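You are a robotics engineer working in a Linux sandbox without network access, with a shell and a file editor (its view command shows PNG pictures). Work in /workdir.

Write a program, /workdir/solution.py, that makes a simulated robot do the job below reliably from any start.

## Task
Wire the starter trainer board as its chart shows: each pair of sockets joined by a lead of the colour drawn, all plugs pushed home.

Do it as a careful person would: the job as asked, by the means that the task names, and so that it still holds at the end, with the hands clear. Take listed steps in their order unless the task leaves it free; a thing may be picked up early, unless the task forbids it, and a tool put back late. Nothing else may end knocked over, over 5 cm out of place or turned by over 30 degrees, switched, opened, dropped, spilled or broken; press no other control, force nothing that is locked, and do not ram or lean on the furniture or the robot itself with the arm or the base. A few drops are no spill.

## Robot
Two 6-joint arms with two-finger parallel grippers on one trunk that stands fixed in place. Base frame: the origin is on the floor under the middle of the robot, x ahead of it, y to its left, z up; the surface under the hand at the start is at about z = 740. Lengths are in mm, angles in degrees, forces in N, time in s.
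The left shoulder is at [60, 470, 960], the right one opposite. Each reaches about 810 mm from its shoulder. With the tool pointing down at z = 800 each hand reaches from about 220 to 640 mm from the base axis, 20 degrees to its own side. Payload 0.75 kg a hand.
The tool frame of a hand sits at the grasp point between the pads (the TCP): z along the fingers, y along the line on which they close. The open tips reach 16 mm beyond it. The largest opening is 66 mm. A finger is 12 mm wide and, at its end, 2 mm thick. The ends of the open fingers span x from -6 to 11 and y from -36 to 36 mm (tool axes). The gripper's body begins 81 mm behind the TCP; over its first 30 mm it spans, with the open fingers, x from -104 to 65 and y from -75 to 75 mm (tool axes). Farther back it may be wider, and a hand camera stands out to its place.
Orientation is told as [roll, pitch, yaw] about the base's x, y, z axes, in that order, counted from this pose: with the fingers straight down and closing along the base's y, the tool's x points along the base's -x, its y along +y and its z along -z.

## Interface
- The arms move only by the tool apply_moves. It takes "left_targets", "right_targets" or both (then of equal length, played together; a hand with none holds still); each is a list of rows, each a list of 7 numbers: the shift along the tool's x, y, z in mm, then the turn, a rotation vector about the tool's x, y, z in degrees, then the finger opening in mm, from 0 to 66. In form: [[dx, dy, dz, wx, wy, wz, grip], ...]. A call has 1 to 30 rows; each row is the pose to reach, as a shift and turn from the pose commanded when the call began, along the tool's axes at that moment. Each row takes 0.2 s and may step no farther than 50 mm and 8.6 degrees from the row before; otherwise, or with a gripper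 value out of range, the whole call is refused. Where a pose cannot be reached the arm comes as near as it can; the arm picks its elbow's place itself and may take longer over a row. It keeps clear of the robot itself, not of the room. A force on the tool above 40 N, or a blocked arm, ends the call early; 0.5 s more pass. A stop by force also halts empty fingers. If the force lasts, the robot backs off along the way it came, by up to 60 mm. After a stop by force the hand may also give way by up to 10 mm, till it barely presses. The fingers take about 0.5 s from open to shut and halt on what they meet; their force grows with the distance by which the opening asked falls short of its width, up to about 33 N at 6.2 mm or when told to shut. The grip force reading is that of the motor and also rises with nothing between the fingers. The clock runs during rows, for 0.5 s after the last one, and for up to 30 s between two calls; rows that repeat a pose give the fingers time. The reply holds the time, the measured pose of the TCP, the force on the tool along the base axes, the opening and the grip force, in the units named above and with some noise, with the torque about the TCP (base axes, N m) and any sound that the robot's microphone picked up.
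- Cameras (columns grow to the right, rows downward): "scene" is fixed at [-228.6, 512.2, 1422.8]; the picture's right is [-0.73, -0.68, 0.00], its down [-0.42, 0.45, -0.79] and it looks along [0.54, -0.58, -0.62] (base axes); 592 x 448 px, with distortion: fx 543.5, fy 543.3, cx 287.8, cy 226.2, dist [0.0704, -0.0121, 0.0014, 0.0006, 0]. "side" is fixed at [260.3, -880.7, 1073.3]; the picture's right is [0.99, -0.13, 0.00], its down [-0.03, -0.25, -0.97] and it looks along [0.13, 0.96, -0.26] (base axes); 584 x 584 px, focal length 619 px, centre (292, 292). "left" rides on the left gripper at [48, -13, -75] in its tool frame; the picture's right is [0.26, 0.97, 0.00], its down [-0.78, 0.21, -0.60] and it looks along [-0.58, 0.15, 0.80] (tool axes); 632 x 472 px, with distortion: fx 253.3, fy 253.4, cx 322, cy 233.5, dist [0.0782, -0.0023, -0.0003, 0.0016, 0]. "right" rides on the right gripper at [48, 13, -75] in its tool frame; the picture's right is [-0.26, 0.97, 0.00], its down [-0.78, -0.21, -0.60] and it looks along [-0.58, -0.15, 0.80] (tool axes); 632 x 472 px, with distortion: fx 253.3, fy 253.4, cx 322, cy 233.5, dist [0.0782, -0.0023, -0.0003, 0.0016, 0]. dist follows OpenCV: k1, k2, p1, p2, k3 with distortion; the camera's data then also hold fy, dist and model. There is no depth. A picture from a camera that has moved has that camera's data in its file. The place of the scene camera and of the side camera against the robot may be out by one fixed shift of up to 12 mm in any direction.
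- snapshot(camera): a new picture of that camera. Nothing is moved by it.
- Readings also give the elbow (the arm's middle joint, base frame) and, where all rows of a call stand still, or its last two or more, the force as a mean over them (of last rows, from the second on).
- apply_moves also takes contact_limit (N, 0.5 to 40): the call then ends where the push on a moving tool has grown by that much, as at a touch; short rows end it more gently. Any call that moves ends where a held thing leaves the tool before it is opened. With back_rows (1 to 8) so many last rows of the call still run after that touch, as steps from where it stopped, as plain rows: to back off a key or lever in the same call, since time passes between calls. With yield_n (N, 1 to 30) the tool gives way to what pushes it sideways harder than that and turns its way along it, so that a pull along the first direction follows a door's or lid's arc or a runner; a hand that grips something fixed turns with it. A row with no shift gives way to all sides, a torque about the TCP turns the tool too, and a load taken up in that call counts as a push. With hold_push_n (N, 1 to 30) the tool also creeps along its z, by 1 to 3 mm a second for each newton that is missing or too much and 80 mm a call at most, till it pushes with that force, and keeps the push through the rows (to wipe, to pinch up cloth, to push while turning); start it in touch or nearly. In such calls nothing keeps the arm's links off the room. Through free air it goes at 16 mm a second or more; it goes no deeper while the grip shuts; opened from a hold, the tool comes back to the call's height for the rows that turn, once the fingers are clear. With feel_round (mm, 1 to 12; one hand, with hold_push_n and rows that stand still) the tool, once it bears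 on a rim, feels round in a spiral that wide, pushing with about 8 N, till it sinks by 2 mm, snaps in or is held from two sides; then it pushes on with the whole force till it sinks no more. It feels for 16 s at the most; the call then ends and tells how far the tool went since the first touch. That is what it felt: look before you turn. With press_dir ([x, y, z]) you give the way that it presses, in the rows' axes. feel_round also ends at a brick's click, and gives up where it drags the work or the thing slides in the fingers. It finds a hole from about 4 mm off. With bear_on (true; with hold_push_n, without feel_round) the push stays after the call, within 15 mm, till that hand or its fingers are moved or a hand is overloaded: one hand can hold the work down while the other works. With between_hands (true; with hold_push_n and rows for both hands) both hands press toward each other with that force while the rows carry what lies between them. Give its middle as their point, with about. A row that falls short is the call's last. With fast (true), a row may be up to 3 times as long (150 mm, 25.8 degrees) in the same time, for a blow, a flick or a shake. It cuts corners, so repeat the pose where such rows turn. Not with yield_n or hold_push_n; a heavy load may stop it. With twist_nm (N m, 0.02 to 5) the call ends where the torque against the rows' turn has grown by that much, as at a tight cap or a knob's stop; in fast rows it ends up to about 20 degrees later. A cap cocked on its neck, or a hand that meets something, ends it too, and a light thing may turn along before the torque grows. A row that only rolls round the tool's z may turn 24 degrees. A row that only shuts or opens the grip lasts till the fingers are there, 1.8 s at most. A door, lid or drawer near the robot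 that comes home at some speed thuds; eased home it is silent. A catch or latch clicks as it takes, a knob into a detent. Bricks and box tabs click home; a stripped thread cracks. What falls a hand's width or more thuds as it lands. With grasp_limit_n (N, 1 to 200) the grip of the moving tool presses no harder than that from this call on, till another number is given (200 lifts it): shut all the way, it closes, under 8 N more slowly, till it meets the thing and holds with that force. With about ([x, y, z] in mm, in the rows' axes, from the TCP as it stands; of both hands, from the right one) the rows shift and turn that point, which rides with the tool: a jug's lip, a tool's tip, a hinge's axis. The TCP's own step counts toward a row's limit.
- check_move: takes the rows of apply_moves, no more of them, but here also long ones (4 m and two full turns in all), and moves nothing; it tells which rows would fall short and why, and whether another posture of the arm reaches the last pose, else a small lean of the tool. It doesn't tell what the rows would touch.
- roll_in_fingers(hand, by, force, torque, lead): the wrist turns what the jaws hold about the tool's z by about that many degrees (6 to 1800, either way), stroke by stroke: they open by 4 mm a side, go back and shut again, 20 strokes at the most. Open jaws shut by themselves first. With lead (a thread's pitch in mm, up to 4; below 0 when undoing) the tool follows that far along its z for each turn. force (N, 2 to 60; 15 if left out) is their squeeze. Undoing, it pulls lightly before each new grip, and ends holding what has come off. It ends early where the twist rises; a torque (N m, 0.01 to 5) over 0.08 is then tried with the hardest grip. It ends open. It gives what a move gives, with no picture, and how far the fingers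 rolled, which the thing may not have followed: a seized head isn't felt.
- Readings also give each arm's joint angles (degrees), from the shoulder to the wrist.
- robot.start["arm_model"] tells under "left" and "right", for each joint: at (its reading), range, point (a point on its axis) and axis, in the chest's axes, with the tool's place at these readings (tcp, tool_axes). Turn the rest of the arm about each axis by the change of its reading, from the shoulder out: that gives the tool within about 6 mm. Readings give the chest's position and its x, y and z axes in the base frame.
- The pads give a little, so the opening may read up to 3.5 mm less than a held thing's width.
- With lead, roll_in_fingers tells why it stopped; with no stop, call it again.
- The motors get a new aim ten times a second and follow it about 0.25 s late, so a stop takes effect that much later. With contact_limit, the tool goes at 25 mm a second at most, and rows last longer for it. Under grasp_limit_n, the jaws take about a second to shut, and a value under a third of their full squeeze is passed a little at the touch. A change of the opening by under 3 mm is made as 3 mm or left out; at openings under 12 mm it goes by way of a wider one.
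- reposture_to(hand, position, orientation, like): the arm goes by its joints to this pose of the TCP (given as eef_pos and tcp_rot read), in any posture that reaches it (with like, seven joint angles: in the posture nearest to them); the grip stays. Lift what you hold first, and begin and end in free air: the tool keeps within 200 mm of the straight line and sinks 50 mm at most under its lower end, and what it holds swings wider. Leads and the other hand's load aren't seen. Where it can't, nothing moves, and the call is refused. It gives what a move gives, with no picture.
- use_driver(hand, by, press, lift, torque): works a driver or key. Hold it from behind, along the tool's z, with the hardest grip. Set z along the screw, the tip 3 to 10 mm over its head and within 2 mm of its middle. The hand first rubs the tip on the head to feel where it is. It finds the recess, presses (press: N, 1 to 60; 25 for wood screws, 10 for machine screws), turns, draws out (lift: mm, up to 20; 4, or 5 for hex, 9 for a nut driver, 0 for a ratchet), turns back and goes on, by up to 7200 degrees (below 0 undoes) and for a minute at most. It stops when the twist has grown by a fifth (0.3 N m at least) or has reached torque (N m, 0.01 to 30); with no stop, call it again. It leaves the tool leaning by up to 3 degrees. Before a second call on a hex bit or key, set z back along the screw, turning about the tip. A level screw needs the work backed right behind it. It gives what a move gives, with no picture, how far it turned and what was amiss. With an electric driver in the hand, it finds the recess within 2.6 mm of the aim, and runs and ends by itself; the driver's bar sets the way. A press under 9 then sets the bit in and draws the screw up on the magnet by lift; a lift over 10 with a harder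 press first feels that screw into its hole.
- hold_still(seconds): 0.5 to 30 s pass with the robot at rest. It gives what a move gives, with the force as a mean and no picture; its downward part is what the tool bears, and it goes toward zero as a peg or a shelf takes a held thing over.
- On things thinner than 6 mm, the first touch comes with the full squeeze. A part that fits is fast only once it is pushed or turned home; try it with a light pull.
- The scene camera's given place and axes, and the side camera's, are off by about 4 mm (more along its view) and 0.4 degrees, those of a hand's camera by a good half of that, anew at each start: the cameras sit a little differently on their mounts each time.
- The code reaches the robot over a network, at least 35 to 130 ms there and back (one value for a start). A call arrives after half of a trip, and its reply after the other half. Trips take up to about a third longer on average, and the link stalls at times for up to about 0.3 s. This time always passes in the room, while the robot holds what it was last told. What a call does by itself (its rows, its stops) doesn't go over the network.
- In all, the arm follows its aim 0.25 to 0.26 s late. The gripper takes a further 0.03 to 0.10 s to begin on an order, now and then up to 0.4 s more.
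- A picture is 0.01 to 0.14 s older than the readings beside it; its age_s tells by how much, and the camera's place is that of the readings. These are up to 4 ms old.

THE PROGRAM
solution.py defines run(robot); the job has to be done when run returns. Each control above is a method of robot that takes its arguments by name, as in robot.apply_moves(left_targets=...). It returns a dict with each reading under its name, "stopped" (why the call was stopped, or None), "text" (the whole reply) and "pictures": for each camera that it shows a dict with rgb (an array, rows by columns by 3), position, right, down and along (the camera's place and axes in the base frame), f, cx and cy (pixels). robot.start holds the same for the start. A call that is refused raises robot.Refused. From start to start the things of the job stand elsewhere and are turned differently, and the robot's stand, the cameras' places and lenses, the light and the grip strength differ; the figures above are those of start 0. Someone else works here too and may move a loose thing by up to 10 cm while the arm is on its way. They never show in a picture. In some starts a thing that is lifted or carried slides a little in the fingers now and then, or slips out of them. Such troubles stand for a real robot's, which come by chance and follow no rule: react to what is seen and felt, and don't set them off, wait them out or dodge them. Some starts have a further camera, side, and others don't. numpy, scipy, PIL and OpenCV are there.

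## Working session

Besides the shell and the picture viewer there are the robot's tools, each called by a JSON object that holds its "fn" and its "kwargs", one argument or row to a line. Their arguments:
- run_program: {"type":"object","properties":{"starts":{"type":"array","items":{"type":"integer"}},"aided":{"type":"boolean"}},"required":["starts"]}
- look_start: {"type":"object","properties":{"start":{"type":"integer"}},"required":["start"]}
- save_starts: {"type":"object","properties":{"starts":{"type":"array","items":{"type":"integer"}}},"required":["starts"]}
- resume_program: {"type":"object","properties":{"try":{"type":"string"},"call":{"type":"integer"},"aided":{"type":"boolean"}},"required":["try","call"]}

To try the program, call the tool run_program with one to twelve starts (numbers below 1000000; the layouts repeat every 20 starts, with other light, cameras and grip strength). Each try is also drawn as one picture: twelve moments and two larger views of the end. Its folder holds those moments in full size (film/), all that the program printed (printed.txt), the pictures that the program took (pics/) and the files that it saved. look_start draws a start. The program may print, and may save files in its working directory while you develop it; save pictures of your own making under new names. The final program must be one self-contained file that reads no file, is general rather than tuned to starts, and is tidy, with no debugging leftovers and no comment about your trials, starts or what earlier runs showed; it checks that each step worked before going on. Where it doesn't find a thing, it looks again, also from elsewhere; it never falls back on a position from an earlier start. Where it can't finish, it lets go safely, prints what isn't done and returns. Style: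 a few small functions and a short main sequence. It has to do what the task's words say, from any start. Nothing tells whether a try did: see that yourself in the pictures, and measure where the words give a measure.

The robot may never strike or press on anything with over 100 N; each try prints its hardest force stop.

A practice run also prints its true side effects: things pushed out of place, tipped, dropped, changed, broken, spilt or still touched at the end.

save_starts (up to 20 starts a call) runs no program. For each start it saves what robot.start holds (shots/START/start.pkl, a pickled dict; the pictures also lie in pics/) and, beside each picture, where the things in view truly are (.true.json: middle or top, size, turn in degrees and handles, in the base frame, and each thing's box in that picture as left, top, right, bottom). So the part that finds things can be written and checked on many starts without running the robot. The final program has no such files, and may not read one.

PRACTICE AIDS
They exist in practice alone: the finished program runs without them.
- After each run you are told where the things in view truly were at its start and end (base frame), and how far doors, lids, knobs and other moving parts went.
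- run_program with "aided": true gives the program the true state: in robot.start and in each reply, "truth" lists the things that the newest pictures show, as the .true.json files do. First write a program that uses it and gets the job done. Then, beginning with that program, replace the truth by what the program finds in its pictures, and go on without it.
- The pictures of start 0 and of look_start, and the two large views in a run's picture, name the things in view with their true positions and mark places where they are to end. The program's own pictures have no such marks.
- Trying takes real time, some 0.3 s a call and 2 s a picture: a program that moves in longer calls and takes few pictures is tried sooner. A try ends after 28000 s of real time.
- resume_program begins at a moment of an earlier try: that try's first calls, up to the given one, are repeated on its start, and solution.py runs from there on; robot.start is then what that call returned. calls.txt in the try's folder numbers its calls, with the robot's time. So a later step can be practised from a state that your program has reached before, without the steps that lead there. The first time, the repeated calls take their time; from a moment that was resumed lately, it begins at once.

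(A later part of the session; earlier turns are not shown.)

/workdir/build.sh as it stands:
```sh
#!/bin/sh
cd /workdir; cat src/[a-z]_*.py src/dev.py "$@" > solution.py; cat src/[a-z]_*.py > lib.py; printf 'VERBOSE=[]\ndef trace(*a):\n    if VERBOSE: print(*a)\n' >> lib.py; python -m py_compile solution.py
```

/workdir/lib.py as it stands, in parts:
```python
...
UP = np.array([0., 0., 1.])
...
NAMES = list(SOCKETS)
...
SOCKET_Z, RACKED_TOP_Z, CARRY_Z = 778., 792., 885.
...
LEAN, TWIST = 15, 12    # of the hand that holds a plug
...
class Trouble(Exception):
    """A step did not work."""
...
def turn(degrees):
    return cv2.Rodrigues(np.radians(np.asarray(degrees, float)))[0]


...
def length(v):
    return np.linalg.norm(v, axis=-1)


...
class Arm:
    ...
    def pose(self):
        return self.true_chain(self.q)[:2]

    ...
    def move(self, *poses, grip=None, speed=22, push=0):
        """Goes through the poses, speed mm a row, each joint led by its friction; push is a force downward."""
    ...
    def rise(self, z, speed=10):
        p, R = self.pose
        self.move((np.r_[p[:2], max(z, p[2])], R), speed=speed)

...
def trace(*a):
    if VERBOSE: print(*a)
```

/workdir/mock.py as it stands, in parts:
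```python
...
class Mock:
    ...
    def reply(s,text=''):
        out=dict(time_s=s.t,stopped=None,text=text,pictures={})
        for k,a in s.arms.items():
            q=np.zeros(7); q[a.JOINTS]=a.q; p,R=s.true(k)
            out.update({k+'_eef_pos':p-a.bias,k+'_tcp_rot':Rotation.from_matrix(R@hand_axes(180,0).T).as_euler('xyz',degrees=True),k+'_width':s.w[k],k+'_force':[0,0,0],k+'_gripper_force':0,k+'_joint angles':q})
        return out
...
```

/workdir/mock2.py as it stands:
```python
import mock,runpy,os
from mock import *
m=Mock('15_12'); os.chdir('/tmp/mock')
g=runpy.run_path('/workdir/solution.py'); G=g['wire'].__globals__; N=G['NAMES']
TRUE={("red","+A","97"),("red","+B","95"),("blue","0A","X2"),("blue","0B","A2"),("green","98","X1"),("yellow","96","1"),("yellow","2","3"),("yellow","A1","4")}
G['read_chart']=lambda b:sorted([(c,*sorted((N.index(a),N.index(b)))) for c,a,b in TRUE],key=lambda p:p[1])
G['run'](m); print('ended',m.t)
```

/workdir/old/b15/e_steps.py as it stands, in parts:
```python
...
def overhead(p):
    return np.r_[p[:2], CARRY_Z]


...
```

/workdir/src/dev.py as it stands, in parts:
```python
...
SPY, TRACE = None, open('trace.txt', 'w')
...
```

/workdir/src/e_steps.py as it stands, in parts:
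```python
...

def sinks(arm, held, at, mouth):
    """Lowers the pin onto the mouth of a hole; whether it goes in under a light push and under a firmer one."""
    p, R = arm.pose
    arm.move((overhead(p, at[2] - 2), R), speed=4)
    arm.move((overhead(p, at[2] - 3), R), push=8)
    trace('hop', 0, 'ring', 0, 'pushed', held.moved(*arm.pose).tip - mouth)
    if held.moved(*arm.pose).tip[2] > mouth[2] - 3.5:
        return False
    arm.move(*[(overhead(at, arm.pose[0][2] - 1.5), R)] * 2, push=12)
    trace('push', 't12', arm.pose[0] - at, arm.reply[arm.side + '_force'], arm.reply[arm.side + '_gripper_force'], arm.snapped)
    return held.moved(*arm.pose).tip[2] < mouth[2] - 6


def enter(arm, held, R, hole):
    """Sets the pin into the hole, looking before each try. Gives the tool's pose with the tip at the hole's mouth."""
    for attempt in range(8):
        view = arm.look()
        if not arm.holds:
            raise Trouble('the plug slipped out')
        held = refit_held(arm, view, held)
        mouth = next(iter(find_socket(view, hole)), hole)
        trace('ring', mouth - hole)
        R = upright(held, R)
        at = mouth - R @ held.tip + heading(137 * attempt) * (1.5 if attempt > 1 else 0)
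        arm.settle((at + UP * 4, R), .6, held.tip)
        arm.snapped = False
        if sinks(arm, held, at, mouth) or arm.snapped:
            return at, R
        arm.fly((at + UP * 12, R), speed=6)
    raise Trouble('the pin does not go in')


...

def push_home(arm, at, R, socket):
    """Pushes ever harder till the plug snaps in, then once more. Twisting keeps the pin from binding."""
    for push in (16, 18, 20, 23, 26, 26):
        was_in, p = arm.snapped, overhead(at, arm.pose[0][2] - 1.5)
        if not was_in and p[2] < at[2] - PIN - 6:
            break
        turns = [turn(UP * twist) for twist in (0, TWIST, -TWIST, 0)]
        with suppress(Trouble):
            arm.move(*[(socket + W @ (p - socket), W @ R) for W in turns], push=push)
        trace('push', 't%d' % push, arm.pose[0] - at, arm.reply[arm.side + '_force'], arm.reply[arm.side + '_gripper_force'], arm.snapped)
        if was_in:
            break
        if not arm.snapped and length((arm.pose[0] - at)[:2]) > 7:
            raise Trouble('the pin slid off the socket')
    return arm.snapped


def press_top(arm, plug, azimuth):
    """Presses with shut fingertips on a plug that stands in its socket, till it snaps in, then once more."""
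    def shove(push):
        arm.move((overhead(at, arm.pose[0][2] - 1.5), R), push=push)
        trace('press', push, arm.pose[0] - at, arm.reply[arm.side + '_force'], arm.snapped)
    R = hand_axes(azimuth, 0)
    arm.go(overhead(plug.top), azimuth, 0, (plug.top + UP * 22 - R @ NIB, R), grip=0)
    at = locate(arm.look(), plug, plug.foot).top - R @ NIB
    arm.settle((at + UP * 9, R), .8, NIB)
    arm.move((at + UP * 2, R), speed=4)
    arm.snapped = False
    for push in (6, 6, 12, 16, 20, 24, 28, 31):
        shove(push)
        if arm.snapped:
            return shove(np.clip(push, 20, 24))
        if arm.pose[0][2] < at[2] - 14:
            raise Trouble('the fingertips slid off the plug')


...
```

```bash
cd /workdir && python - <<'EOF'
def sub(path, old, new):
    s = open(path).read()
    assert s.count(old) == 1, (path, old, s.count(old))
    open(path, 'w').write(s.replace(old, new))
s = open('src/e_steps.py').read()
a, b = s.index("def push_home("), s.index("def press_top(")
s = s[:a] + '''def push_home(arm, at, R, socket):
    """Pushes ever harder till the plug snaps in, then once more. Twisting keeps the pin from binding."""
    def shove(push):
        p, turns = overhead(at, arm.pose[0][2] - 1.5), [turn(UP * twist) for twist in (0, TWIST, -TWIST, 0)]
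        with suppress(Trouble):
            arm.move(*[(socket + W @ (p - socket), W @ R) for W in turns], push=push)
        trace('push', 't%d' % push, arm.pose[0] - at, arm.reply[arm.side + '_force'], arm.reply[arm.side + '_gripper_force'], arm.snapped)
    for push in (16, 18, 20, 23, 26):
        if arm.snapped:
            break
        shove(push)
        if length((arm.pose[0] - at)[:2]) > 6 and not arm.snapped:
            raise Trouble('the pin slid off the socket')
    if arm.snapped:
        shove(push)
    return arm.snapped


''' + s[b:]
open('src/e_steps.py', 'w').write(s)
sub('src/e_steps.py', '''def sinks(arm, held, at, mouth):
    """Lowers the pin onto the mouth of a hole; whether it goes in under a light push and under a firmer one."""
    p, R = arm.pose
    arm.move((overhead(p, at[2] - 2), R), speed=4)
    arm.move((overhead(p, at[2] - 3), R), push=8)
''', '''def sinks(arm, held, at, R, mouth):
    """Lowers the pin onto the mouth of a hole; whether it goes in under a light push and under a firmer one."""
    p, R_now = arm.pose
    arm.move((overhead(p, at[2] - 2), R_now), speed=4)
    arm.move((overhead(p, at[2] - 3), R_now), push=8)
''')
sub('src/e_steps.py', "sinks(arm, held, at, mouth) or", "sinks(arm, held, at, R, mouth) or")
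EOF
cat > src/x5.py <<'EOF'

_plan, _enter, FAILED, MODE = plan, enter, set(), []
def plan(pairs, leads):
    moves = _plan(pairs, leads)
    MODE.append(int(abs(SPY.start['left_eef_pos'][0]) * 10) % 3)
    trace('mode', MODE[0]); print('mode', MODE[0])
    keep = [('0B', 'A2'), ('1', '96', '0B', 'A2', '97', '+A'), ('4', 'A1', '0B', 'A2', 'X1', '98')][MODE[0]]
    return [m for m in moves if NAMES[m[2]] in keep]
def enter(arm, held, R, hole):
    key = tuple(hole.round())
    if MODE[0] and hole[2] > 770 and key not in FAILED and not (hole[0] > 350 and (abs(hole[1] - 64) < 9 or abs(hole[1] + 144) < 9)):
        FAILED.add(key)
        arm.rise(CARRY_Z + 70)
        raise Forced('forced')
    return _enter(arm, held, R, hole)
class Forced(Exception):
    pass
_set_in = set_in
def set_in(*a):
    try:
        return _set_in(*a)
    except Forced:
        raise Trouble('forced')
def unseen(bench, moves):
    return []
EOF
./build.sh src/x5.py && python mock2.py 2>&1 | tail -8 | cut -c1-150
```

```text
mode 0
ended 119.70000000000084
```

```bash
cd /workdir && cat build.sh && wc -l src/*.py && cat src/a_geom.py src/b_arm.py
```

```text
#!/bin/sh
cd /workdir; cat src/[a-z]_*.py src/dev.py "$@" > solution.py; cat src/[a-z]_*.py > lib.py; printf 'VERBOSE=[]\ndef trace(*a):\n    if VERBOSE: print(*a)\n' >> lib.py; python -m py_compile solution.py
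  150 src/a_geom.py
  215 src/b_arm.py
  213 src/c_vision.py
  134 src/d_job.py
   59 src/dev.py
  214 src/e_steps.py
   14 src/x1.py
   49 src/x2.py
   65 src/x3.py
   18 src/x4.py
   25 src/x5.py
 1156 total
"""Wires the starter trainer board as its chart shows. Lengths are in mm, angles in degrees."""
import copy
from contextlib import suppress
from dataclasses import dataclass, replace
from functools import lru_cache
from itertools import combinations, islice

import cv2
import numpy as np
from scipy import ndimage
from scipy.optimize import least_squares
from scipy.spatial import cKDTree
from scipy.spatial.transform import Rotation

UP = np.array([0., 0., 1.])

# The board's sockets in the order in which they are best filled: x and y from its middle, and the
# azimuth in which a cord leaves them clear of their neighbours and of the board's tall parts.
SOCKETS = {'1': (-52, -15, -120), '96': (52, -66, -135), '4': (-52, -125, -105), 'A1': (52, -116, -160),
           '0B': (52, 64, -25), 'A2': (52, -144, -20), '3': (-52, -95, -125), '2': (-52, 15, -60),
           '97': (52, 18, 185), '+A': (52, 148, 130), '95': (52, -38, 200), '+B': (52, 120, 225),
           'X2': (-52, 125, 70), '0A': (52, 92, 120), 'X1': (-52, 95, 30), '98': (52, -10, 60)}
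NAMES = list(SOCKETS)
LAYOUT, CORD_WAYS = np.array(list(SOCKETS.values())) * [1., 1, 0], np.array(list(SOCKETS.values()))[:, 2]
SOCKET_Z, RACKED_TOP_Z, CARRY_Z = 778., 792., 885.
RADIUS, HOLE, BOOT_AT, BODY, PIN = 6., 2.2, 21., 30., 16.    # of a plug; the boot is counted from its top
LEAN, TWIST = 15, 12    # of the hand that holds a plug
NIB = UP * 16    # the fingertips in the tool's frame
COLOURS = {'red': (160, 39, 34), 'yellow': (185, 152, 22), 'green': (42, 92, 54), 'blue': (50, 76, 145)}
HUE_CARE = {'red': 1.5, 'yellow': 2, 'green': .8, 'blue': .8}    # red and yellow are near to wood


class Trouble(Exception):
    """A step did not work."""


# ---------------------------------------------------------------- geometry

def turn(degrees):
    return cv2.Rodrigues(np.radians(np.asarray(degrees, float)))[0]


def turn_of(R):
    return Rotation.from_matrix(R).as_rotvec(degrees=True)


def length(v):
    return np.linalg.norm(v, axis=-1)


def unit(v):
    return v / np.maximum(length(v), 1e-9)[..., None]


def heading(azimuth):
    a = np.radians(azimuth)
    return np.stack([np.cos(a), np.sin(a), 0 * a], -1)


def azimuth_of(v):
    return np.degrees(np.arctan2(v[1], v[0]))


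def angle_between(a, b):
    return np.degrees(np.arccos(np.clip(np.sum(unit(a) * unit(b), -1), -1, 1)))


def swing(a, b):
    """The least rotation that takes direction a to direction b."""
    return turn(unit(np.cross(a, b)) * angle_between(a, b))


def nearest_rotation(columns):
    U, _, V = np.linalg.svd(np.array(columns, float).T)
    return U @ V


def between(start, end, most_shift, most_turn):
    """Poses in even steps after start, up to end."""
    (p0, R0), (p1, R1) = start, end
    w = turn_of(R1 @ R0.T)
    n = int(max(length(p1 - p0) / most_shift, length(w) / most_turn)) + 1
    return [(p0 + (p1 - p0) * k / n, turn(w * k / n) @ R0) for k in range(1, n + 1)]


def hand_axes(azimuth, lean):
    """Tool axes with the camera toward the azimuth and the hand leaning over to that side."""
    return turn([0, 0, azimuth - 180]) @ turn([0, 180 - lean, 0])


def route(start, end):
    """Poses between two stances (place, azimuth, lean), with the wrist turning through the azimuths between."""
    steps = np.linspace(0, 1, int(abs(end[1] - start[1]) / 60) + 2)[1:]
    stances = [[a + (b - a) * t for a, b in zip(start, end)] for t in steps]
    return [(p, hand_axes(azimuth, lean)) for p, azimuth, lean in stances]


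def overhead(p, z=CARRY_Z):
    return np.r_[p[:2], z]


class View:
    """A picture with its camera."""

    def __init__(self, picture):
        self.rgb, self.white = picture['rgb'], np.ones(3)
        self.pos = np.array(picture['position'], float)
        self.R = nearest_rotation([picture['right'], picture['down'], picture['along']])
        f = picture['f']
        self.K = np.array([[f, 0, picture['cx']], [0, picture.get('fy', f), picture['cy']], [0, 0, 1.]])
        self.dist = np.array(picture.get('dist', np.zeros(5)), float)

    def placed(self, pos, R):
        view = copy.copy(self)
        view.pos, view.R = pos, R
        return view

    def pixels(self, points):
        q = (np.asarray(points, float) - self.pos) @ self.R
        depth = np.maximum(q[..., 2], 1.)
        x, y = np.clip(q[..., 0] / depth, -3, 3), np.clip(q[..., 1] / depth, -3, 3)
        r = x * x + y * y
        k1, k2, p1, p2, k3 = self.dist
        gain = 1 + r * (k1 + r * (k2 + r * k3))
        x, y = x * gain + 2 * p1 * x * y + p2 * (r + 2 * x * x), y * gain + p1 * (r + 2 * y * y) + 2 * p2 * x * y
        return np.stack([self.K[0, 0] * x + self.K[0, 2], self.K[1, 1] * y + self.K[1, 2]], -1)

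    def rays(self, pixels):
        flat = cv2.undistortPoints(np.array(pixels, float).reshape(-1, 1, 2), self.K, self.dist).reshape(-1, 2)
        return unit(np.c_[flat, np.ones(len(flat))] @ self.R.T)

    def on_level(self, pixels, z):
        rays = self.rays(pixels)
        return self.pos + rays * ((z - self.pos[2]) / rays[:, 2])[:, None]

    def sees(self, points, margin=8):
        uv, size = self.pixels(points), np.array(self.rgb.shape[1::-1])
        return np.all((uv > margin) & (uv < size - margin), -1) & ((points - self.pos) @ self.R[:, 2] > 20)

    def sample(self, image, points):
        uv = self.pixels(points)
        return ndimage.map_coordinates(image, [uv[..., 1], uv[..., 0]], order=1)

    def plan(self, centre, half, scale):
        """The picture laid out on the level square about centre, with scale pixels to the mm."""
        steps = np.arange(-round(half * scale), round(half * scale) + 1) / scale
        X, Y = np.meshgrid(steps, steps, indexing='ij')
        uv = self.pixels(centre + np.stack([X, Y, 0 * X], -1)).astype(np.float32)
        return cv2.remap(self.rgb, uv[..., 0], uv[..., 1], cv2.INTER_LINEAR)


# ---------------------------------------------------------------- the arms

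class Arm:
    """One arm, driven in true coordinates: it allows for its joints' offsets, sag and friction."""

    JOINTS = [0, 1, 3, 4, 5, 6]
    STIFFNESS = np.array([1.2, 4, 4, 1, 1.5, 1])    # N m a degree
    DROOP = np.array([0, -.22, .12, 0, -.1, 0])    # degrees for each 100 mm of reach
    NUDGED = np.array([.5, 0, 0, 1, 1, 0])
    ERROR_SPREAD = np.r_[1, 1, 1, 3, 3, 4, 2, 2, 2, .25, .25, .25, 6, 6, 4]

    def __init__(self, robot, side):
        self.robot, self.side = robot, side
        self.sign = s = 1 if side == 'left' else -1
        model, chest = robot.start['arm_model'][side], np.array(robot.start['chest position'])
        self.q0 = np.array(model['at'])[self.JOINTS]
        self.points = np.array(model['point'])[self.JOINTS] + chest
        self.axes = unit(np.array(model['axis'])[self.JOINTS])
        self.tcp0, self.R0 = np.array(model['tcp']) + chest, nearest_rotation(model['tool_axes'])
        self.mount_p = np.array([47.7, -12.63 * s, -74.75])
        self.mount_R = nearest_rotation([[.256 * s, .9667, 0], [-.776, .2055 * s, -.5963], [-.5765, .1527 * s, .8027]])
        self.errors = np.zeros(15)    # joint offsets, shift and turn of the camera's mount, shift of the shoulder
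        self.lag = np.array([[-.16, -1.4, -.35, -.35, -.45, -.3], [.16, .65, .5, .35, .35, .3]])
        self.grip, self.white, self.snapped = 66., None, False
        self.bias = self.tool_under(View(robot.start['pictures'][side]))[0] - robot.start[side + '_eef_pos']
        self.aim = self.read_pose(robot.start)
        self.note(robot.start)

    def chain(self, q):
        """Place, axes and Jacobian of the tool at these joint angles."""
        R, t, axes, points = np.eye(3), np.zeros(3), [], []
        for axis, point, angle in zip(self.axes, self.points, q - self.q0):
            axes.append(R @ axis)
            points.append(R @ point + t)
            R = R @ turn(axis * angle)
            t = points[-1] - R @ point
        p, axes = R @ self.tcp0 + t, np.array(axes)
        return p, R @ self.R0, np.vstack([np.radians(np.cross(axes, p - np.array(points))).T, axes.T])

    def true_chain(self, q):
        p, R, J = self.chain(q + self.errors[:6])
        return p + self.errors[12:], R, J

    @staticmethod
    def joints_for(pose, q, chain):
        for _ in range(30):
            p, R, J = chain(q)
            miss = np.r_[pose[0] - p, turn_of(pose[1] @ R.T)]
            if np.abs(miss).max() < .003:
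                break
            step = np.linalg.solve(J.T @ J + .002 * np.eye(6), J.T @ miss)
            q = q + step * min(1, 15 / np.abs(step).max())
        return q

    @property
    def pose(self):
        return self.true_chain(self.q)[:2]

    @property
    def holds(self):
        return self.grip == 0 and self.width > 8

    def read_pose(self, reply):
        R = Rotation.from_euler('xyz', reply[self.side + '_tcp_rot'], degrees=True).as_matrix()
        return reply[self.side + '_eef_pos'] + self.bias, R @ hand_axes(180, 0)

    def note(self, reply):
        self.reply, self.width = reply, reply[self.side + '_width']
        self.snapped = self.snapped or 'snap' in reply['text']
        rough = np.array(reply[self.side + '_joint angles'])[self.JOINTS]
        self.q = self.joints_for(self.read_pose(reply), rough, self.chain)

    def tool_under(self, view):
        R = view.R @ self.mount_R.T
        return view.pos - R @ self.mount_p, R

    def camera(self, view):
        """The view with its camera where it truly was."""
        p, R, _ = self.true_chain(view.q)
        return view.placed(p + R @ (self.mount_p + self.errors[6:9]), R @ turn(self.errors[9:12]) @ self.mount_R)

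    def look(self):
        view = View(self.robot.snapshot(camera=self.side)['pictures'][self.side])
        self.white = view.white = white_of(view) if self.white is None else self.white
        view.q = self.q = self.joints_for(self.tool_under(view), self.q, self.chain)
        return self.camera(view)

    def rows(self, poses, grip):
        p0, R0 = self.aim
        rows = [[*(R0.T @ (p - p0)), *turn_of(R0.T @ R), grip] for p, R in poses]
        return {self.side + '_targets': np.array(rows, float).tolist()}

    def play(self, aims, **options):
        """Sends aims for the joints to the motors."""
        poses = [self.aim]
        for q in aims:
            poses += between(poses[-1], self.chain(q)[:2], 48, 8.4)
        for k in range(1, len(poses), 30):
            self.note(self.robot.apply_moves(**self.rows(poses[k:k + 30], self.grip), **options))
            self.aim, self.q_aim = poses[k:k + 30][-1], aims[-1]
            if self.reply['stopped'] or 'out of reach' in self.reply['text']:
                reason = self.reply['stopped'] or 'a pose is out of reach'
                self.resync()
                raise Trouble(reason)

    def path(self, q, poses, speed):
        """Joint angles in small steps from q through the poses."""
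        here, path = self.true_chain(q)[:2], [q]
        for pose in poses:
            for step in between(here, pose, speed, 6.5):
                path.append(self.joints_for(step, path[-1], self.true_chain))
                if length(self.true_chain(path[-1])[0] - step[0]) > 1:
                    raise Trouble('a pose is out of reach')
            here = pose
        return path[1:]

    def reaches(self, *poses):
        """Whether the arm can go through the poses, with its elbow well bent."""
        joints = [self.q]
        try:
            for pose in poses:
                joints.append(self.path(joints[-1], [pose], 60)[-1])
        except Trouble:
            return False
        rows = self.rows([self.chain(q)[:2] for q in joints[1:]], self.grip)
        return min(q[2] for q in joints[1:]) > 35 and 'fall short' not in self.robot.check_move(**rows)['text']

    def give(self, q, push=0):
        """How far the joints give under the arm's weight and a push downward."""
        levers = -np.degrees(self.true_chain(q)[2][2])
        return self.DROOP * (levers[1] - 450) / 100 + levers / 1000 * push / self.STIFFNESS

    def move(self, *poses, grip=None, speed=22, push=0):
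        """Goes through the poses, speed mm a row, each joint led by its friction; push is a force downward."""
        self.grip = self.grip if grip is None else grip
        start, here, way, aims = self.q, self.q, np.zeros(6), []
        for q in self.path(self.q, poses, speed):
            moves = np.abs(q - here) > .04
            way, here = np.where(moves, np.sign(q - here), way), np.where(moves, q, here)
            aims.append(q + self.give(q, push) + self.lag.mean(0) + way * (self.lag[1] - self.lag[0]) / 2)
        self.play(aims + aims[-1:])
        self.way = way * (way * (self.q - start) > .25)

    def learn_friction(self):
        lag = self.q_aim - self.q - self.give(self.q)
        for j in np.nonzero(self.way)[0]:
            k = int(self.way[j] > 0)
            self.lag[k, j] += .3 * np.clip(lag[j] - self.lag[k, j], -.5, .5)

    def fly(self, *poses, **options):
        """A move that ends in free air."""
        self.move(*poses, **options)
        self.learn_friction()

    def settle(self, pose, within, point=np.zeros(3)):
        """Comes to the pose, then nudges the lighter joints until that point of the tool is over its place."""
        self.fly(pose, speed=8)
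        goal, aim, way = pose[0] + pose[1] @ point, self.q_aim, np.zeros(6)
        for k in range(8):
            p, R, J = self.true_chain(self.q)
            miss = goal - p - R @ point
            if length(miss[:2]) < within:
                break
            levers = (J[:3] + np.radians(np.cross(J[3:].T, R @ point)).T)[:2] * self.NUDGED
            step = self.NUDGED * (np.linalg.pinv(levers) @ miss[:2])
            edge = self.q + self.give(self.q) + np.where(step > 0, self.lag[1], self.lag[0]) * .8
            ahead = np.where(step > 0, np.maximum(aim, edge), np.minimum(aim, edge))
            aim = np.where(np.abs(step) > .03, ahead + .8 * step, aim)
            self.play([aim] * 2)
        trace('settle', k, -miss)

    def resync(self):
        """After a stop the commanded pose is not known well; this sets it anew."""
        side, self.aim, self.q_aim = self.side, self.read_pose(self.reply), self.q
        with suppress(self.robot.Refused):
            self.note(self.robot.reposture_to(hand=side, position=self.reply[side + '_eef_pos'],
                                              orientation=self.reply[side + '_tcp_rot']))

    def set_grip(self, grip):
        self.grip = grip
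        self.play([self.q_aim] * 2)

    def rise(self, z, speed=10):
        p, R = self.pose
        self.move((np.r_[p[:2], max(z, p[2])], R), speed=speed)

    def unwound(self, azimuth):
        """The azimuth counted on from the arm's own side, as its wrist has to go."""
        return (azimuth - 120 * self.sign + 180) % 360 - 180 + 120 * self.sign

    @property
    def stance(self):
        """The hand's place, azimuth and lean."""
        p, R = self.pose
        return p, self.unwound(azimuth_of(np.cross(UP, R[:, 1]))), -np.degrees(np.arcsin(R[2, 0]))

    def go(self, p, azimuth, lean, *then, **options):
        self.fly(*route(self.stance, (p, azimuth, lean)), *then, **options)

    def look_from(self, p, azimuth, lean, **options):
        """A picture from a stance, or from as near as the arm comes. The stance is the left arm's; the right mirrors it."""
        with suppress(Trouble):
            self.go(np.array(p) * [1., self.sign, 1], azimuth * self.sign, lean, **options)
        return self.look()

    def let_go(self):
        self.move(self.pose)
        self.set_grip(max(self.grip, 20))
        self.rise(self.pose[0][2] + 30)
        self.rise(CARRY_Z, 22)

    def park(self):
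        self.rise(CARRY_Z, 22)
        self.go(np.array([300., 330 * self.sign, 1000]), 150 * self.sign, 0)
```

```bash
cd /workdir && cat src/c_vision.py
```

```text
# ---------------------------------------------------------------- seeing

def find_rings(view, centre, reach, scale=3, inner=HOLE, outer=7, size=9, least=.75, shines=(-1,)):
    """Middles of bright rings with a dark hole on the level of centre, the best first."""
    steps = np.arange(-round(size * scale), round(size * scale) + 1) / scale
    r = np.hypot(*np.meshgrid(steps, steps)).astype(np.float32)
    disc, hole = (cv2.GaussianBlur(np.clip((edge - r) * scale + .5, 0, 1), (0, 0), .5 * scale) for edge in (outer, inner))
    plan = view.plan(centre, reach + size, scale).max(2).astype(np.float32)
    m = np.max([cv2.matchTemplate(plan, disc + shine * hole, cv2.TM_CCOEFF_NORMED) for shine in shines], 0)
    peaks = (m == ndimage.maximum_filter(m, 4 * scale + 1)) & (m > least)
    i, j = np.nonzero(peaks[1:-1, 1:-1]) + np.ones((2, 1), int)
    fine = [(a - b) / np.minimum(2 * (a - 2 * m[i, j] + b), -1e-6)
            for a, b in ((m[i - 1, j], m[i + 1, j]), (m[i, j - 1], m[i, j + 1]))]
    found = np.c_[i + fine[0] - len(m) // 2, j + fine[1] - len(m) // 2, 0 * i] / scale + centre
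    return found[np.argsort(-m[i, j])][:60]


def find_socket(view, socket):
    """Where the socket is seen, whether its hole is dark or glares."""
    return find_rings(view, socket, 4, least=.6, shines=(-1, .3, 2))[:1]


def match_layout(rings, layout):
    """Which of the rings are which sockets."""
    found, model = rings[:, :2] @ [1, 1j], layout[:, :2] @ [1, 1j]
    a, b = np.triu_indices(len(found), 1)
    c, d = np.nonzero(np.abs(model[:, None] - model) > 90)
    gain = (found[a] - found[b])[:, None] / (model[c] - model[d])
    i, j = np.nonzero((np.abs(np.abs(gain) - 1) < .25) & (gain.real > .5))
    if not len(i):
        return [], []
    placed = found[a[i], None] + gain[i, j, None] * (model - model[c[j], None])
    gaps, nearest = cKDTree(rings[:, :2]).query(np.stack([placed.real, placed.imag], -1))
    best = np.clip(1 - gaps / 10, 0, 1).sum(1).argmax()
    sockets = np.nonzero(gaps[best] < 8)[0]
    return sockets, nearest[best, sockets]


def hue_of(colour):
    return unit(COLOURS[colour] - np.mean(COLOURS[colour]))


@lru_cache(maxsize=12)
def likeness(view, colour):
    """How far each pixel shows this colour of lead, from 0 to 1, in light or shade."""
    rgb = cv2.GaussianBlur(view.rgb.astype(np.float32), (0, 0), .8) / view.white
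    tint = np.array(COLOURS[colour], float)
    hue, window = hue_of(colour), np.ones((5, 5))
    strength = np.maximum(rgb @ hue - HUE_CARE[colour] * np.abs(rgb @ np.cross(hue, unit(np.ones(3)))), 0)
    least = 7 + .75 * length(tint - tint.mean()) / tint.mean() * cv2.erode(rgb.mean(2), window)
    full = cv2.GaussianBlur(np.maximum(cv2.dilate(strength, window), least), (0, 0), 1)
    return np.minimum(strength / full, 1)


def find_chart(view, yaw):
    """Takes the chart to be turned by yaw. Gives how many dots fit, the view in its frame, and the map of the board onto it."""
    easel, model = turn(UP * yaw) @ turn([0, -60, 0]), LAYOUT * [.85, 1.06, 0]
    view = view.placed((view.pos - [580, 0, 850]) @ easel, easel.T @ view.R)
    dots = find_rings(view, np.zeros(3), 320, scale=1, inner=4.5, outer=99, size=7, least=.72)
    i, j = match_layout(dots, model)
    if len(i) < 12:
        return 0, view, None
    onto, fits = cv2.findHomography(LAYOUT[i, :2], dots[j, :2], cv2.RANSAC, 2)
    return fits.sum(), view, onto


def trace_chart(view):
    """For each colour and two of the chart's dots, how well a line or an arc of that colour joins them."""
    count, view, onto = max((find_chart(view, yaw) for yaw in range(-35, 36, 5)), key=lambda found: found[0])
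    trace('dots', count)
    if count < 12:
        return 0
    rgb = cv2.GaussianBlur(view.rgb.astype(np.float32), (0, 0), .6)
    tints = rgb / (cv2.dilate(rgb, np.ones((13, 13))) + 5) @ np.array([hue_of(colour) for colour in COLOURS]).T
    inks = np.clip(tints / .07, 0, 1) * (tints == tints.max(2, keepdims=True))
    t = np.linspace(.08, .92, 30)[:, None]
    bows = np.arange(-90., 91)[:, None, None] * 4 * t * (1 - t) * [1, 0, 0]
    joined = np.zeros((len(COLOURS), len(NAMES), len(NAMES)))
    for a, b in combinations(range(len(NAMES)), 2):
        curves = (LAYOUT[a] * t + LAYOUT[b] * (1 - t) + bows + UP) @ onto.T
        joined[:, a, b] = [view.sample(ink, curves / curves[..., 2:] - UP).mean(1).max() for ink in inks.transpose(2, 0, 1)]
    return joined


def chart_pairs(joined):
    """The best joins that use each socket once, as (colour, socket, socket)."""
    joined, pairs = joined.copy(), []
    while joined.max() > .65:
        colour, *ends = np.unravel_index(joined.argmax(), joined.shape)
        trace('join', list(COLOURS)[colour], NAMES[ends[0]], NAMES[ends[1]], round(joined.max(), 2))
        pairs.append((list(COLOURS)[colour], *ends))
        joined[:, ends] = joined[:, :, ends] = 0
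    return sorted(pairs, key=lambda pair: pair[1])


@dataclass(eq=False)
class Plug:
    colour: str
    top: np.ndarray
    axis: np.ndarray    # from the pin to the top
    boot: np.ndarray    # the way the cord leaves

    @property
    def foot(self):
        return self.top - self.axis * BODY

    @property
    def tip(self):
        return self.foot - self.axis * PIN

    def moved(self, p, R):
        return replace(self, top=p + R @ self.top, axis=R @ self.axis, boot=R @ self.boot)

    def relative(self, p, R):
        return self.moved(-R.T @ p, R.T)


def find_boot(view, plug):
    """The way in which the cord leaves the plug."""
    ways = heading(np.arange(0., 360, 3)) @ swing(UP, plug.axis).T
    along = plug.top - plug.axis * BOOT_AT + ways[:, None] * np.linspace(8, 26, 10)[:, None]
    alike = likeness(view, plug.colour)
    flanks = sum(view.sample(alike, along + np.cross(plug.axis, ways)[:, None] * d) for d in (-5, 5))
    score = (view.sample(alike, along) - .3 * flanks).mean(1)
    return ways[ndimage.gaussian_filter1d(score, 2, mode='wrap').argmax()]


def outline(tops, axes, eye):
    """Parts of the outlines of plugs as seen from the eye, each as points and their outward ways."""
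    tops, axes = tops[:, None], axes[:, None]
    sight = unit(tops - axes * BODY / 2 - eye)
    side = unit(np.cross(axes, sight))
    facing = -np.sum(axes * sight, -1, keepdims=True)
    across, upward = np.cross(side, axes) * np.sign(facing), np.cross(sight, side)

    def arc(centre, radius, angles):
        cos, sin, _ = heading(angles).T[..., None]
        return centre + radius * (cos * side + sin * across), unit(cos * side * np.abs(facing) + sin * upward)
    flank, half = tops - axes * np.linspace(2, BODY - 2, 8)[:, None], np.linspace(15, 165, 9)
    hole, outward = arc(tops, HOLE, np.arange(0, 360, 45))
    return {'left': (flank - (RADIUS - .4) * side, -side), 'right': (flank + (RADIUS - .4) * side, side),
            'foot': arc(tops - axes * (BODY - .3), RADIUS - .3, half + 180), 'rim': arc(tops - axes * .3, RADIUS - .3, half),
            'hole': (hole, -outward), 'glare': arc(tops, .7 - RADIUS, half)}


def fitness(view, colour, tops, axes, width):
    """How well the outlines of plugs lie on the edges of that colour, up to 1. A top that glares has no colour."""
    alike, edge = likeness(view, colour), {}
    for part, (points, ways) in outline(tops, axes, view.pos).items():
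        step = ways * (width * length(points - view.pos) / view.K[0, 0])[..., None]
        edge[part] = (view.sample(alike, points - step) - view.sample(alike, points + step)).sum(1) / 42
    facing = np.sum(axes * unit(view.pos - tops + axes * BODY / 2), 1)
    top = np.maximum(edge['rim'] + edge['hole'] * np.clip(3 * facing - .5, 0, 1), edge['glare'])
    return edge['left'] + edge['right'] + edge['foot'] + top


def presence(views, colour, tops):
    """How well upright plugs of the colour are seen with their tops at these places."""
    scores = [fitness(view, colour, tops, UP + 0 * tops, 2.5) * view.sees(tops) for view in views]
    return np.sort(scores, 0)[-3:].mean(0)


def fit_plug(view, plug, shift, tilt, cost):
    """The pose near that of the plug which fits the view best, and its fitness; cost weighs against unlikely poses."""
    random = np.random.default_rng(0)
    mean = np.r_[plug.top - plug.axis * BODY / 2, plug.axis * BODY / 2]
    spread = np.diag([shift] * 3 + [np.radians(tilt) * BODY / 2] * 3)
    for width in np.geomspace(3, 1.3, 14):
        tries = mean + random.standard_normal((400, 6)) @ spread
        tries[0] = mean
        axes = unit(tries[:, 3:])
        tries[:, 3:] = axes * BODY / 2
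        tops = tries[:, :3] + tries[:, 3:]
        best = tries[np.argsort(cost(tops, axes) - fitness(view, plug.colour, tops, axes, width))[:30]]
        spread = np.linalg.cholesky((best - mean).T @ (best - mean) / 30 + .1 * spread.T @ spread + 1e-4 * np.eye(6)).T
        mean = best[:15].mean(0)
    axis = unit(mean[3:])
    top = mean[:3] + axis * BODY / 2
    fitted = replace(plug, top=top, axis=axis, boot=swing(plug.axis, axis) @ plug.boot)
    return fitted, fitness(view, plug.colour, top[None], axis[None], 2)[0]


def locate(view, plug, hole):
    """The plug as it is seen to stand in the hole, near the pose that it was thought to have."""
    def cost(tops, axes):
        miss = tops - axes * BODY - hole
        return ((length(miss[:, :2]) / 2) ** 2 + (miss[:, 2] / .7) ** 2 + (length(axes[:, :2]) / .12) ** 2) / 120
    seen, score = fit_plug(view, plug, 3, 7, cost)
    trace('locate', seen.top, seen.axis, 'foot', seen.foot - hole, 'boot %.0f score %.2f' % (azimuth_of(seen.boot), score))
    if score < .2:
        raise Trouble('the plug is not seen')
    return seen


def white_of(view):
    rgb = view.rgb.reshape(-1, 3).astype(float)
    pale = rgb[(rgb.min(1) > .7 * rgb.max(1)) & (rgb.max(1) > 70) & (rgb.max(1) < 250)]
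    return pale.mean(0) / pale.mean()


def refit_held(arm, view, held):
    """The held plug's pose in the tool's frame. One picture tells little of its distance, so that is kept."""
    p, R = arm.pose
    plug = held.moved(p, R)
    distance = length(plug.top - view.pos)

    def cost(tops, axes):
        return (((tops - p) @ R[:, 1]) ** 2 + (axes @ R[:, 1] / .03) ** 2 + ((length(tops - view.pos) - distance) / .3) ** 2) / 120
    plug, score = fit_plug(view, plug, 2, 7, cost)
    trace('held', arm.width, plug.relative(p, R).top, 'tip', plug.relative(p, R).tip, plug.relative(p, R).tip - held.tip, 'score %.2f' % score)
    return plug.relative(p, R)
```

```bash
cd /workdir && cat src/d_job.py
```

```text
# ---------------------------------------------------------------- the bench

SURVEY = [([330, 40, 990], 180, -15), ([300, 60, 920], 180, 15), ([340, 90, 910], 235, 0),
          ([300, 100, 930], 135, -5), ([290, 170, 900], 100, 15), ([380, 20, 880], 120, 15),
          ([350, 210, 900], 60, 15), ([420, 220, 960], 100, -15), ([300, 220, 960], 100, -15)]
READING = [([390, 0, 950], 180, 68), ([380, 80, 950], 180, 74), ([400, -60, 950], 180, 62), ([340, 0, 960], 180, 72)]
CHECKING = [([330, 40, 980], 180, -15), ([320, 120, 940], 130, -15), ([390, 110, 940], 100, -15),
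            ([370, 40, 930], 130, 0), ([290, 30, 940], 160, -10)]


class Bench:
    """The two arms and what they have seen of the board."""

    def __init__(self, robot):
        self.arms = [Arm(robot, 'right'), Arm(robot, 'left')]
        self.busy = self.arms[1]
        self.board = None    # x, y and turn
        self.sights = []    # (arm, view, sockets, their pixels)

    def beside_board(self, points):
        """Points given from the board's middle and along its edges, in the base frame."""
        return points @ turn(UP * self.board[2]).T + [*self.board[:2], 0]

    @property
    def sockets(self):
        return self.beside_board(LAYOUT + UP * SOCKET_Z)

    def use(self, arm):
        """Parks the other arm."""
        if self.busy is not arm:
            self.busy.park()
        self.busy = arm
        return arm

    def calibrate(self):
        """Finds the board's pose and the arms' errors that best explain where the sockets were seen."""
        def misses(x):
            self.board, self.arms[0].errors, self.arms[1].errors = x[:3], x[3:18], x[18:]
            sockets = self.sockets
            seen = [(arm.camera(view).pixels(sockets[i]) - uv).ravel() for arm, view, i, uv in self.sights]
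            return np.concatenate(seen + [arm.errors / arm.ERROR_SPREAD / 4 for arm in self.arms])
        start = np.concatenate([self.board] + [arm.errors for arm in self.arms])
        fit = least_squares(misses, start, loss='soft_l1', f_scale=.5, max_nfev=12)
        misses(fit.x)
        trace('cal', self.board, self.arms[0].errors, self.arms[1].errors, np.percentile(np.abs(fit.fun), [50, 90]))

    def find_board(self, view):
        """The sockets in the view, found by their pattern."""
        rings = find_rings(view, np.array([330, 0, SOCKET_Z]), 230, 2)
        i, j = match_layout(rings, LAYOUT)
        trace('match', len(rings), len(i))
        if len(i) < 9:
            return {}
        if self.board is None:
            gain, middle = np.polyfit(LAYOUT[i, :2] @ [1, 1j], rings[j, :2] @ [1, 1j], 1)
            self.board = np.array([middle.real, middle.imag, np.angle(gain, deg=True)])
        return dict(zip(i, rings[j]))

    def sight(self, arm, view):
        """Calibrates with the sockets in one more view."""
        known = sum(sight[0] is arm for sight in self.sights)
        seen = self.find_board(view) if known < 2 else {}
        if known and not seen:
            near = [i for i, socket in enumerate(self.sockets) if view.sees(socket) and length(socket - view.pos) < 330]
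            seen = {i: ring for i in near for ring in find_rings(view, self.sockets[i], 6)[:1]}
        trace('sight', len(seen))
        if len(seen) >= 3:
            self.sights.append((arm, view, list(seen), view.pixels(list(seen.values()))))
            self.calibrate()

    def survey(self, arm, shift):
        """Looks at the board and at the rack on the arm's side from several stances."""
        views = []
        for p, azimuth, lean in SURVEY:
            views.append(self.use(arm).look_from(p + shift, azimuth, lean, grip=66))
            self.sight(arm, views[-1])
        return views


def find_leads(bench, arm, views):
    """The leads in the rack on the arm's side of the board as (arm, near plug, far plug), from near to far."""
    X, Y = np.meshgrid(np.arange(-150., 180, 2), np.arange(180., 270, 2) * arm.sign)
    tops = bench.beside_board(np.stack([X, Y, RACKED_TOP_Z + 0 * X], -1))
    views, leads = [arm.camera(view) for view in views], []
    for colour in COLOURS:
        score = presence(views, colour, tops.reshape(-1, 3)).reshape(X.shape)
        found = tops[(score == ndimage.maximum_filter(score, 15)) & (score > .3)]
        trace(colour, found[:, :2].tolist())
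        plugs = [Plug(colour, top, UP, heading(90 * arm.sign)) for top in sorted(found, key=lambda top: top[0])]
        leads += [(arm, near, far) for near, far in zip(plugs[::2], plugs[1::2]) if length(near.top - far.top) < 50]
    return leads


def read_chart(bench):
    """The chart's wiring as (colour, socket, socket)."""
    joined = np.zeros((len(COLOURS), len(NAMES), len(NAMES)))
    for arm in bench.arms[::-1]:
        for stance in READING:
            joined = np.maximum(joined, trace_chart(bench.use(arm).look_from(*stance, grip=0)))
            pairs = chart_pairs(joined)
            if 2 * len(pairs) == len(NAMES):
                return pairs
    raise Trouble('the chart cannot be read')


def find_kit(bench):
    """Finds the board and the leads, calibrating the arms on the way."""
    for shift in np.array([[0, 0, 0], [25, 25, 0], [-15, 10, 25]]):
        views = {arm: bench.survey(arm, shift) for arm in bench.arms}
        if all(sum(sight[0] is arm for sight in bench.sights) >= 4 for arm in bench.arms):
            leads = [lead for arm in bench.arms for lead in find_leads(bench, arm, views[arm])]
            if 2 * len(leads) >= len(NAMES):
                return leads
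    raise Trouble('the board or a lead is not found')


def plan(pairs, leads):
    """The plugs to move, in order, as (arm, plug, socket). A lead's ends are so chosen that its loop is not twisted."""
    moves = []
    for colour, *ends in pairs:
        side, fitting = LAYOUT[ends, 1].mean(), [lead for lead in leads if lead[1].colour == colour]
        if not fitting:
            raise Trouble(f'a {colour} lead is missing')
        lead = min(fitting, key=lambda lead: (lead[0].sign * side < 0, lead[1].top[0]))
        leads = [other for other in leads if other is not lead]
        arm, *plugs = lead
        ways = heading(CORD_WAYS[ends])
        first, second = LAYOUT[ends] + 60 * ways
        if np.cross(ways.sum(0), first - second)[2] * arm.sign < 0:
            plugs.reverse()
        moves += [(arm, plug, end) for plug, end in zip(plugs, ends)]
    return moves
```

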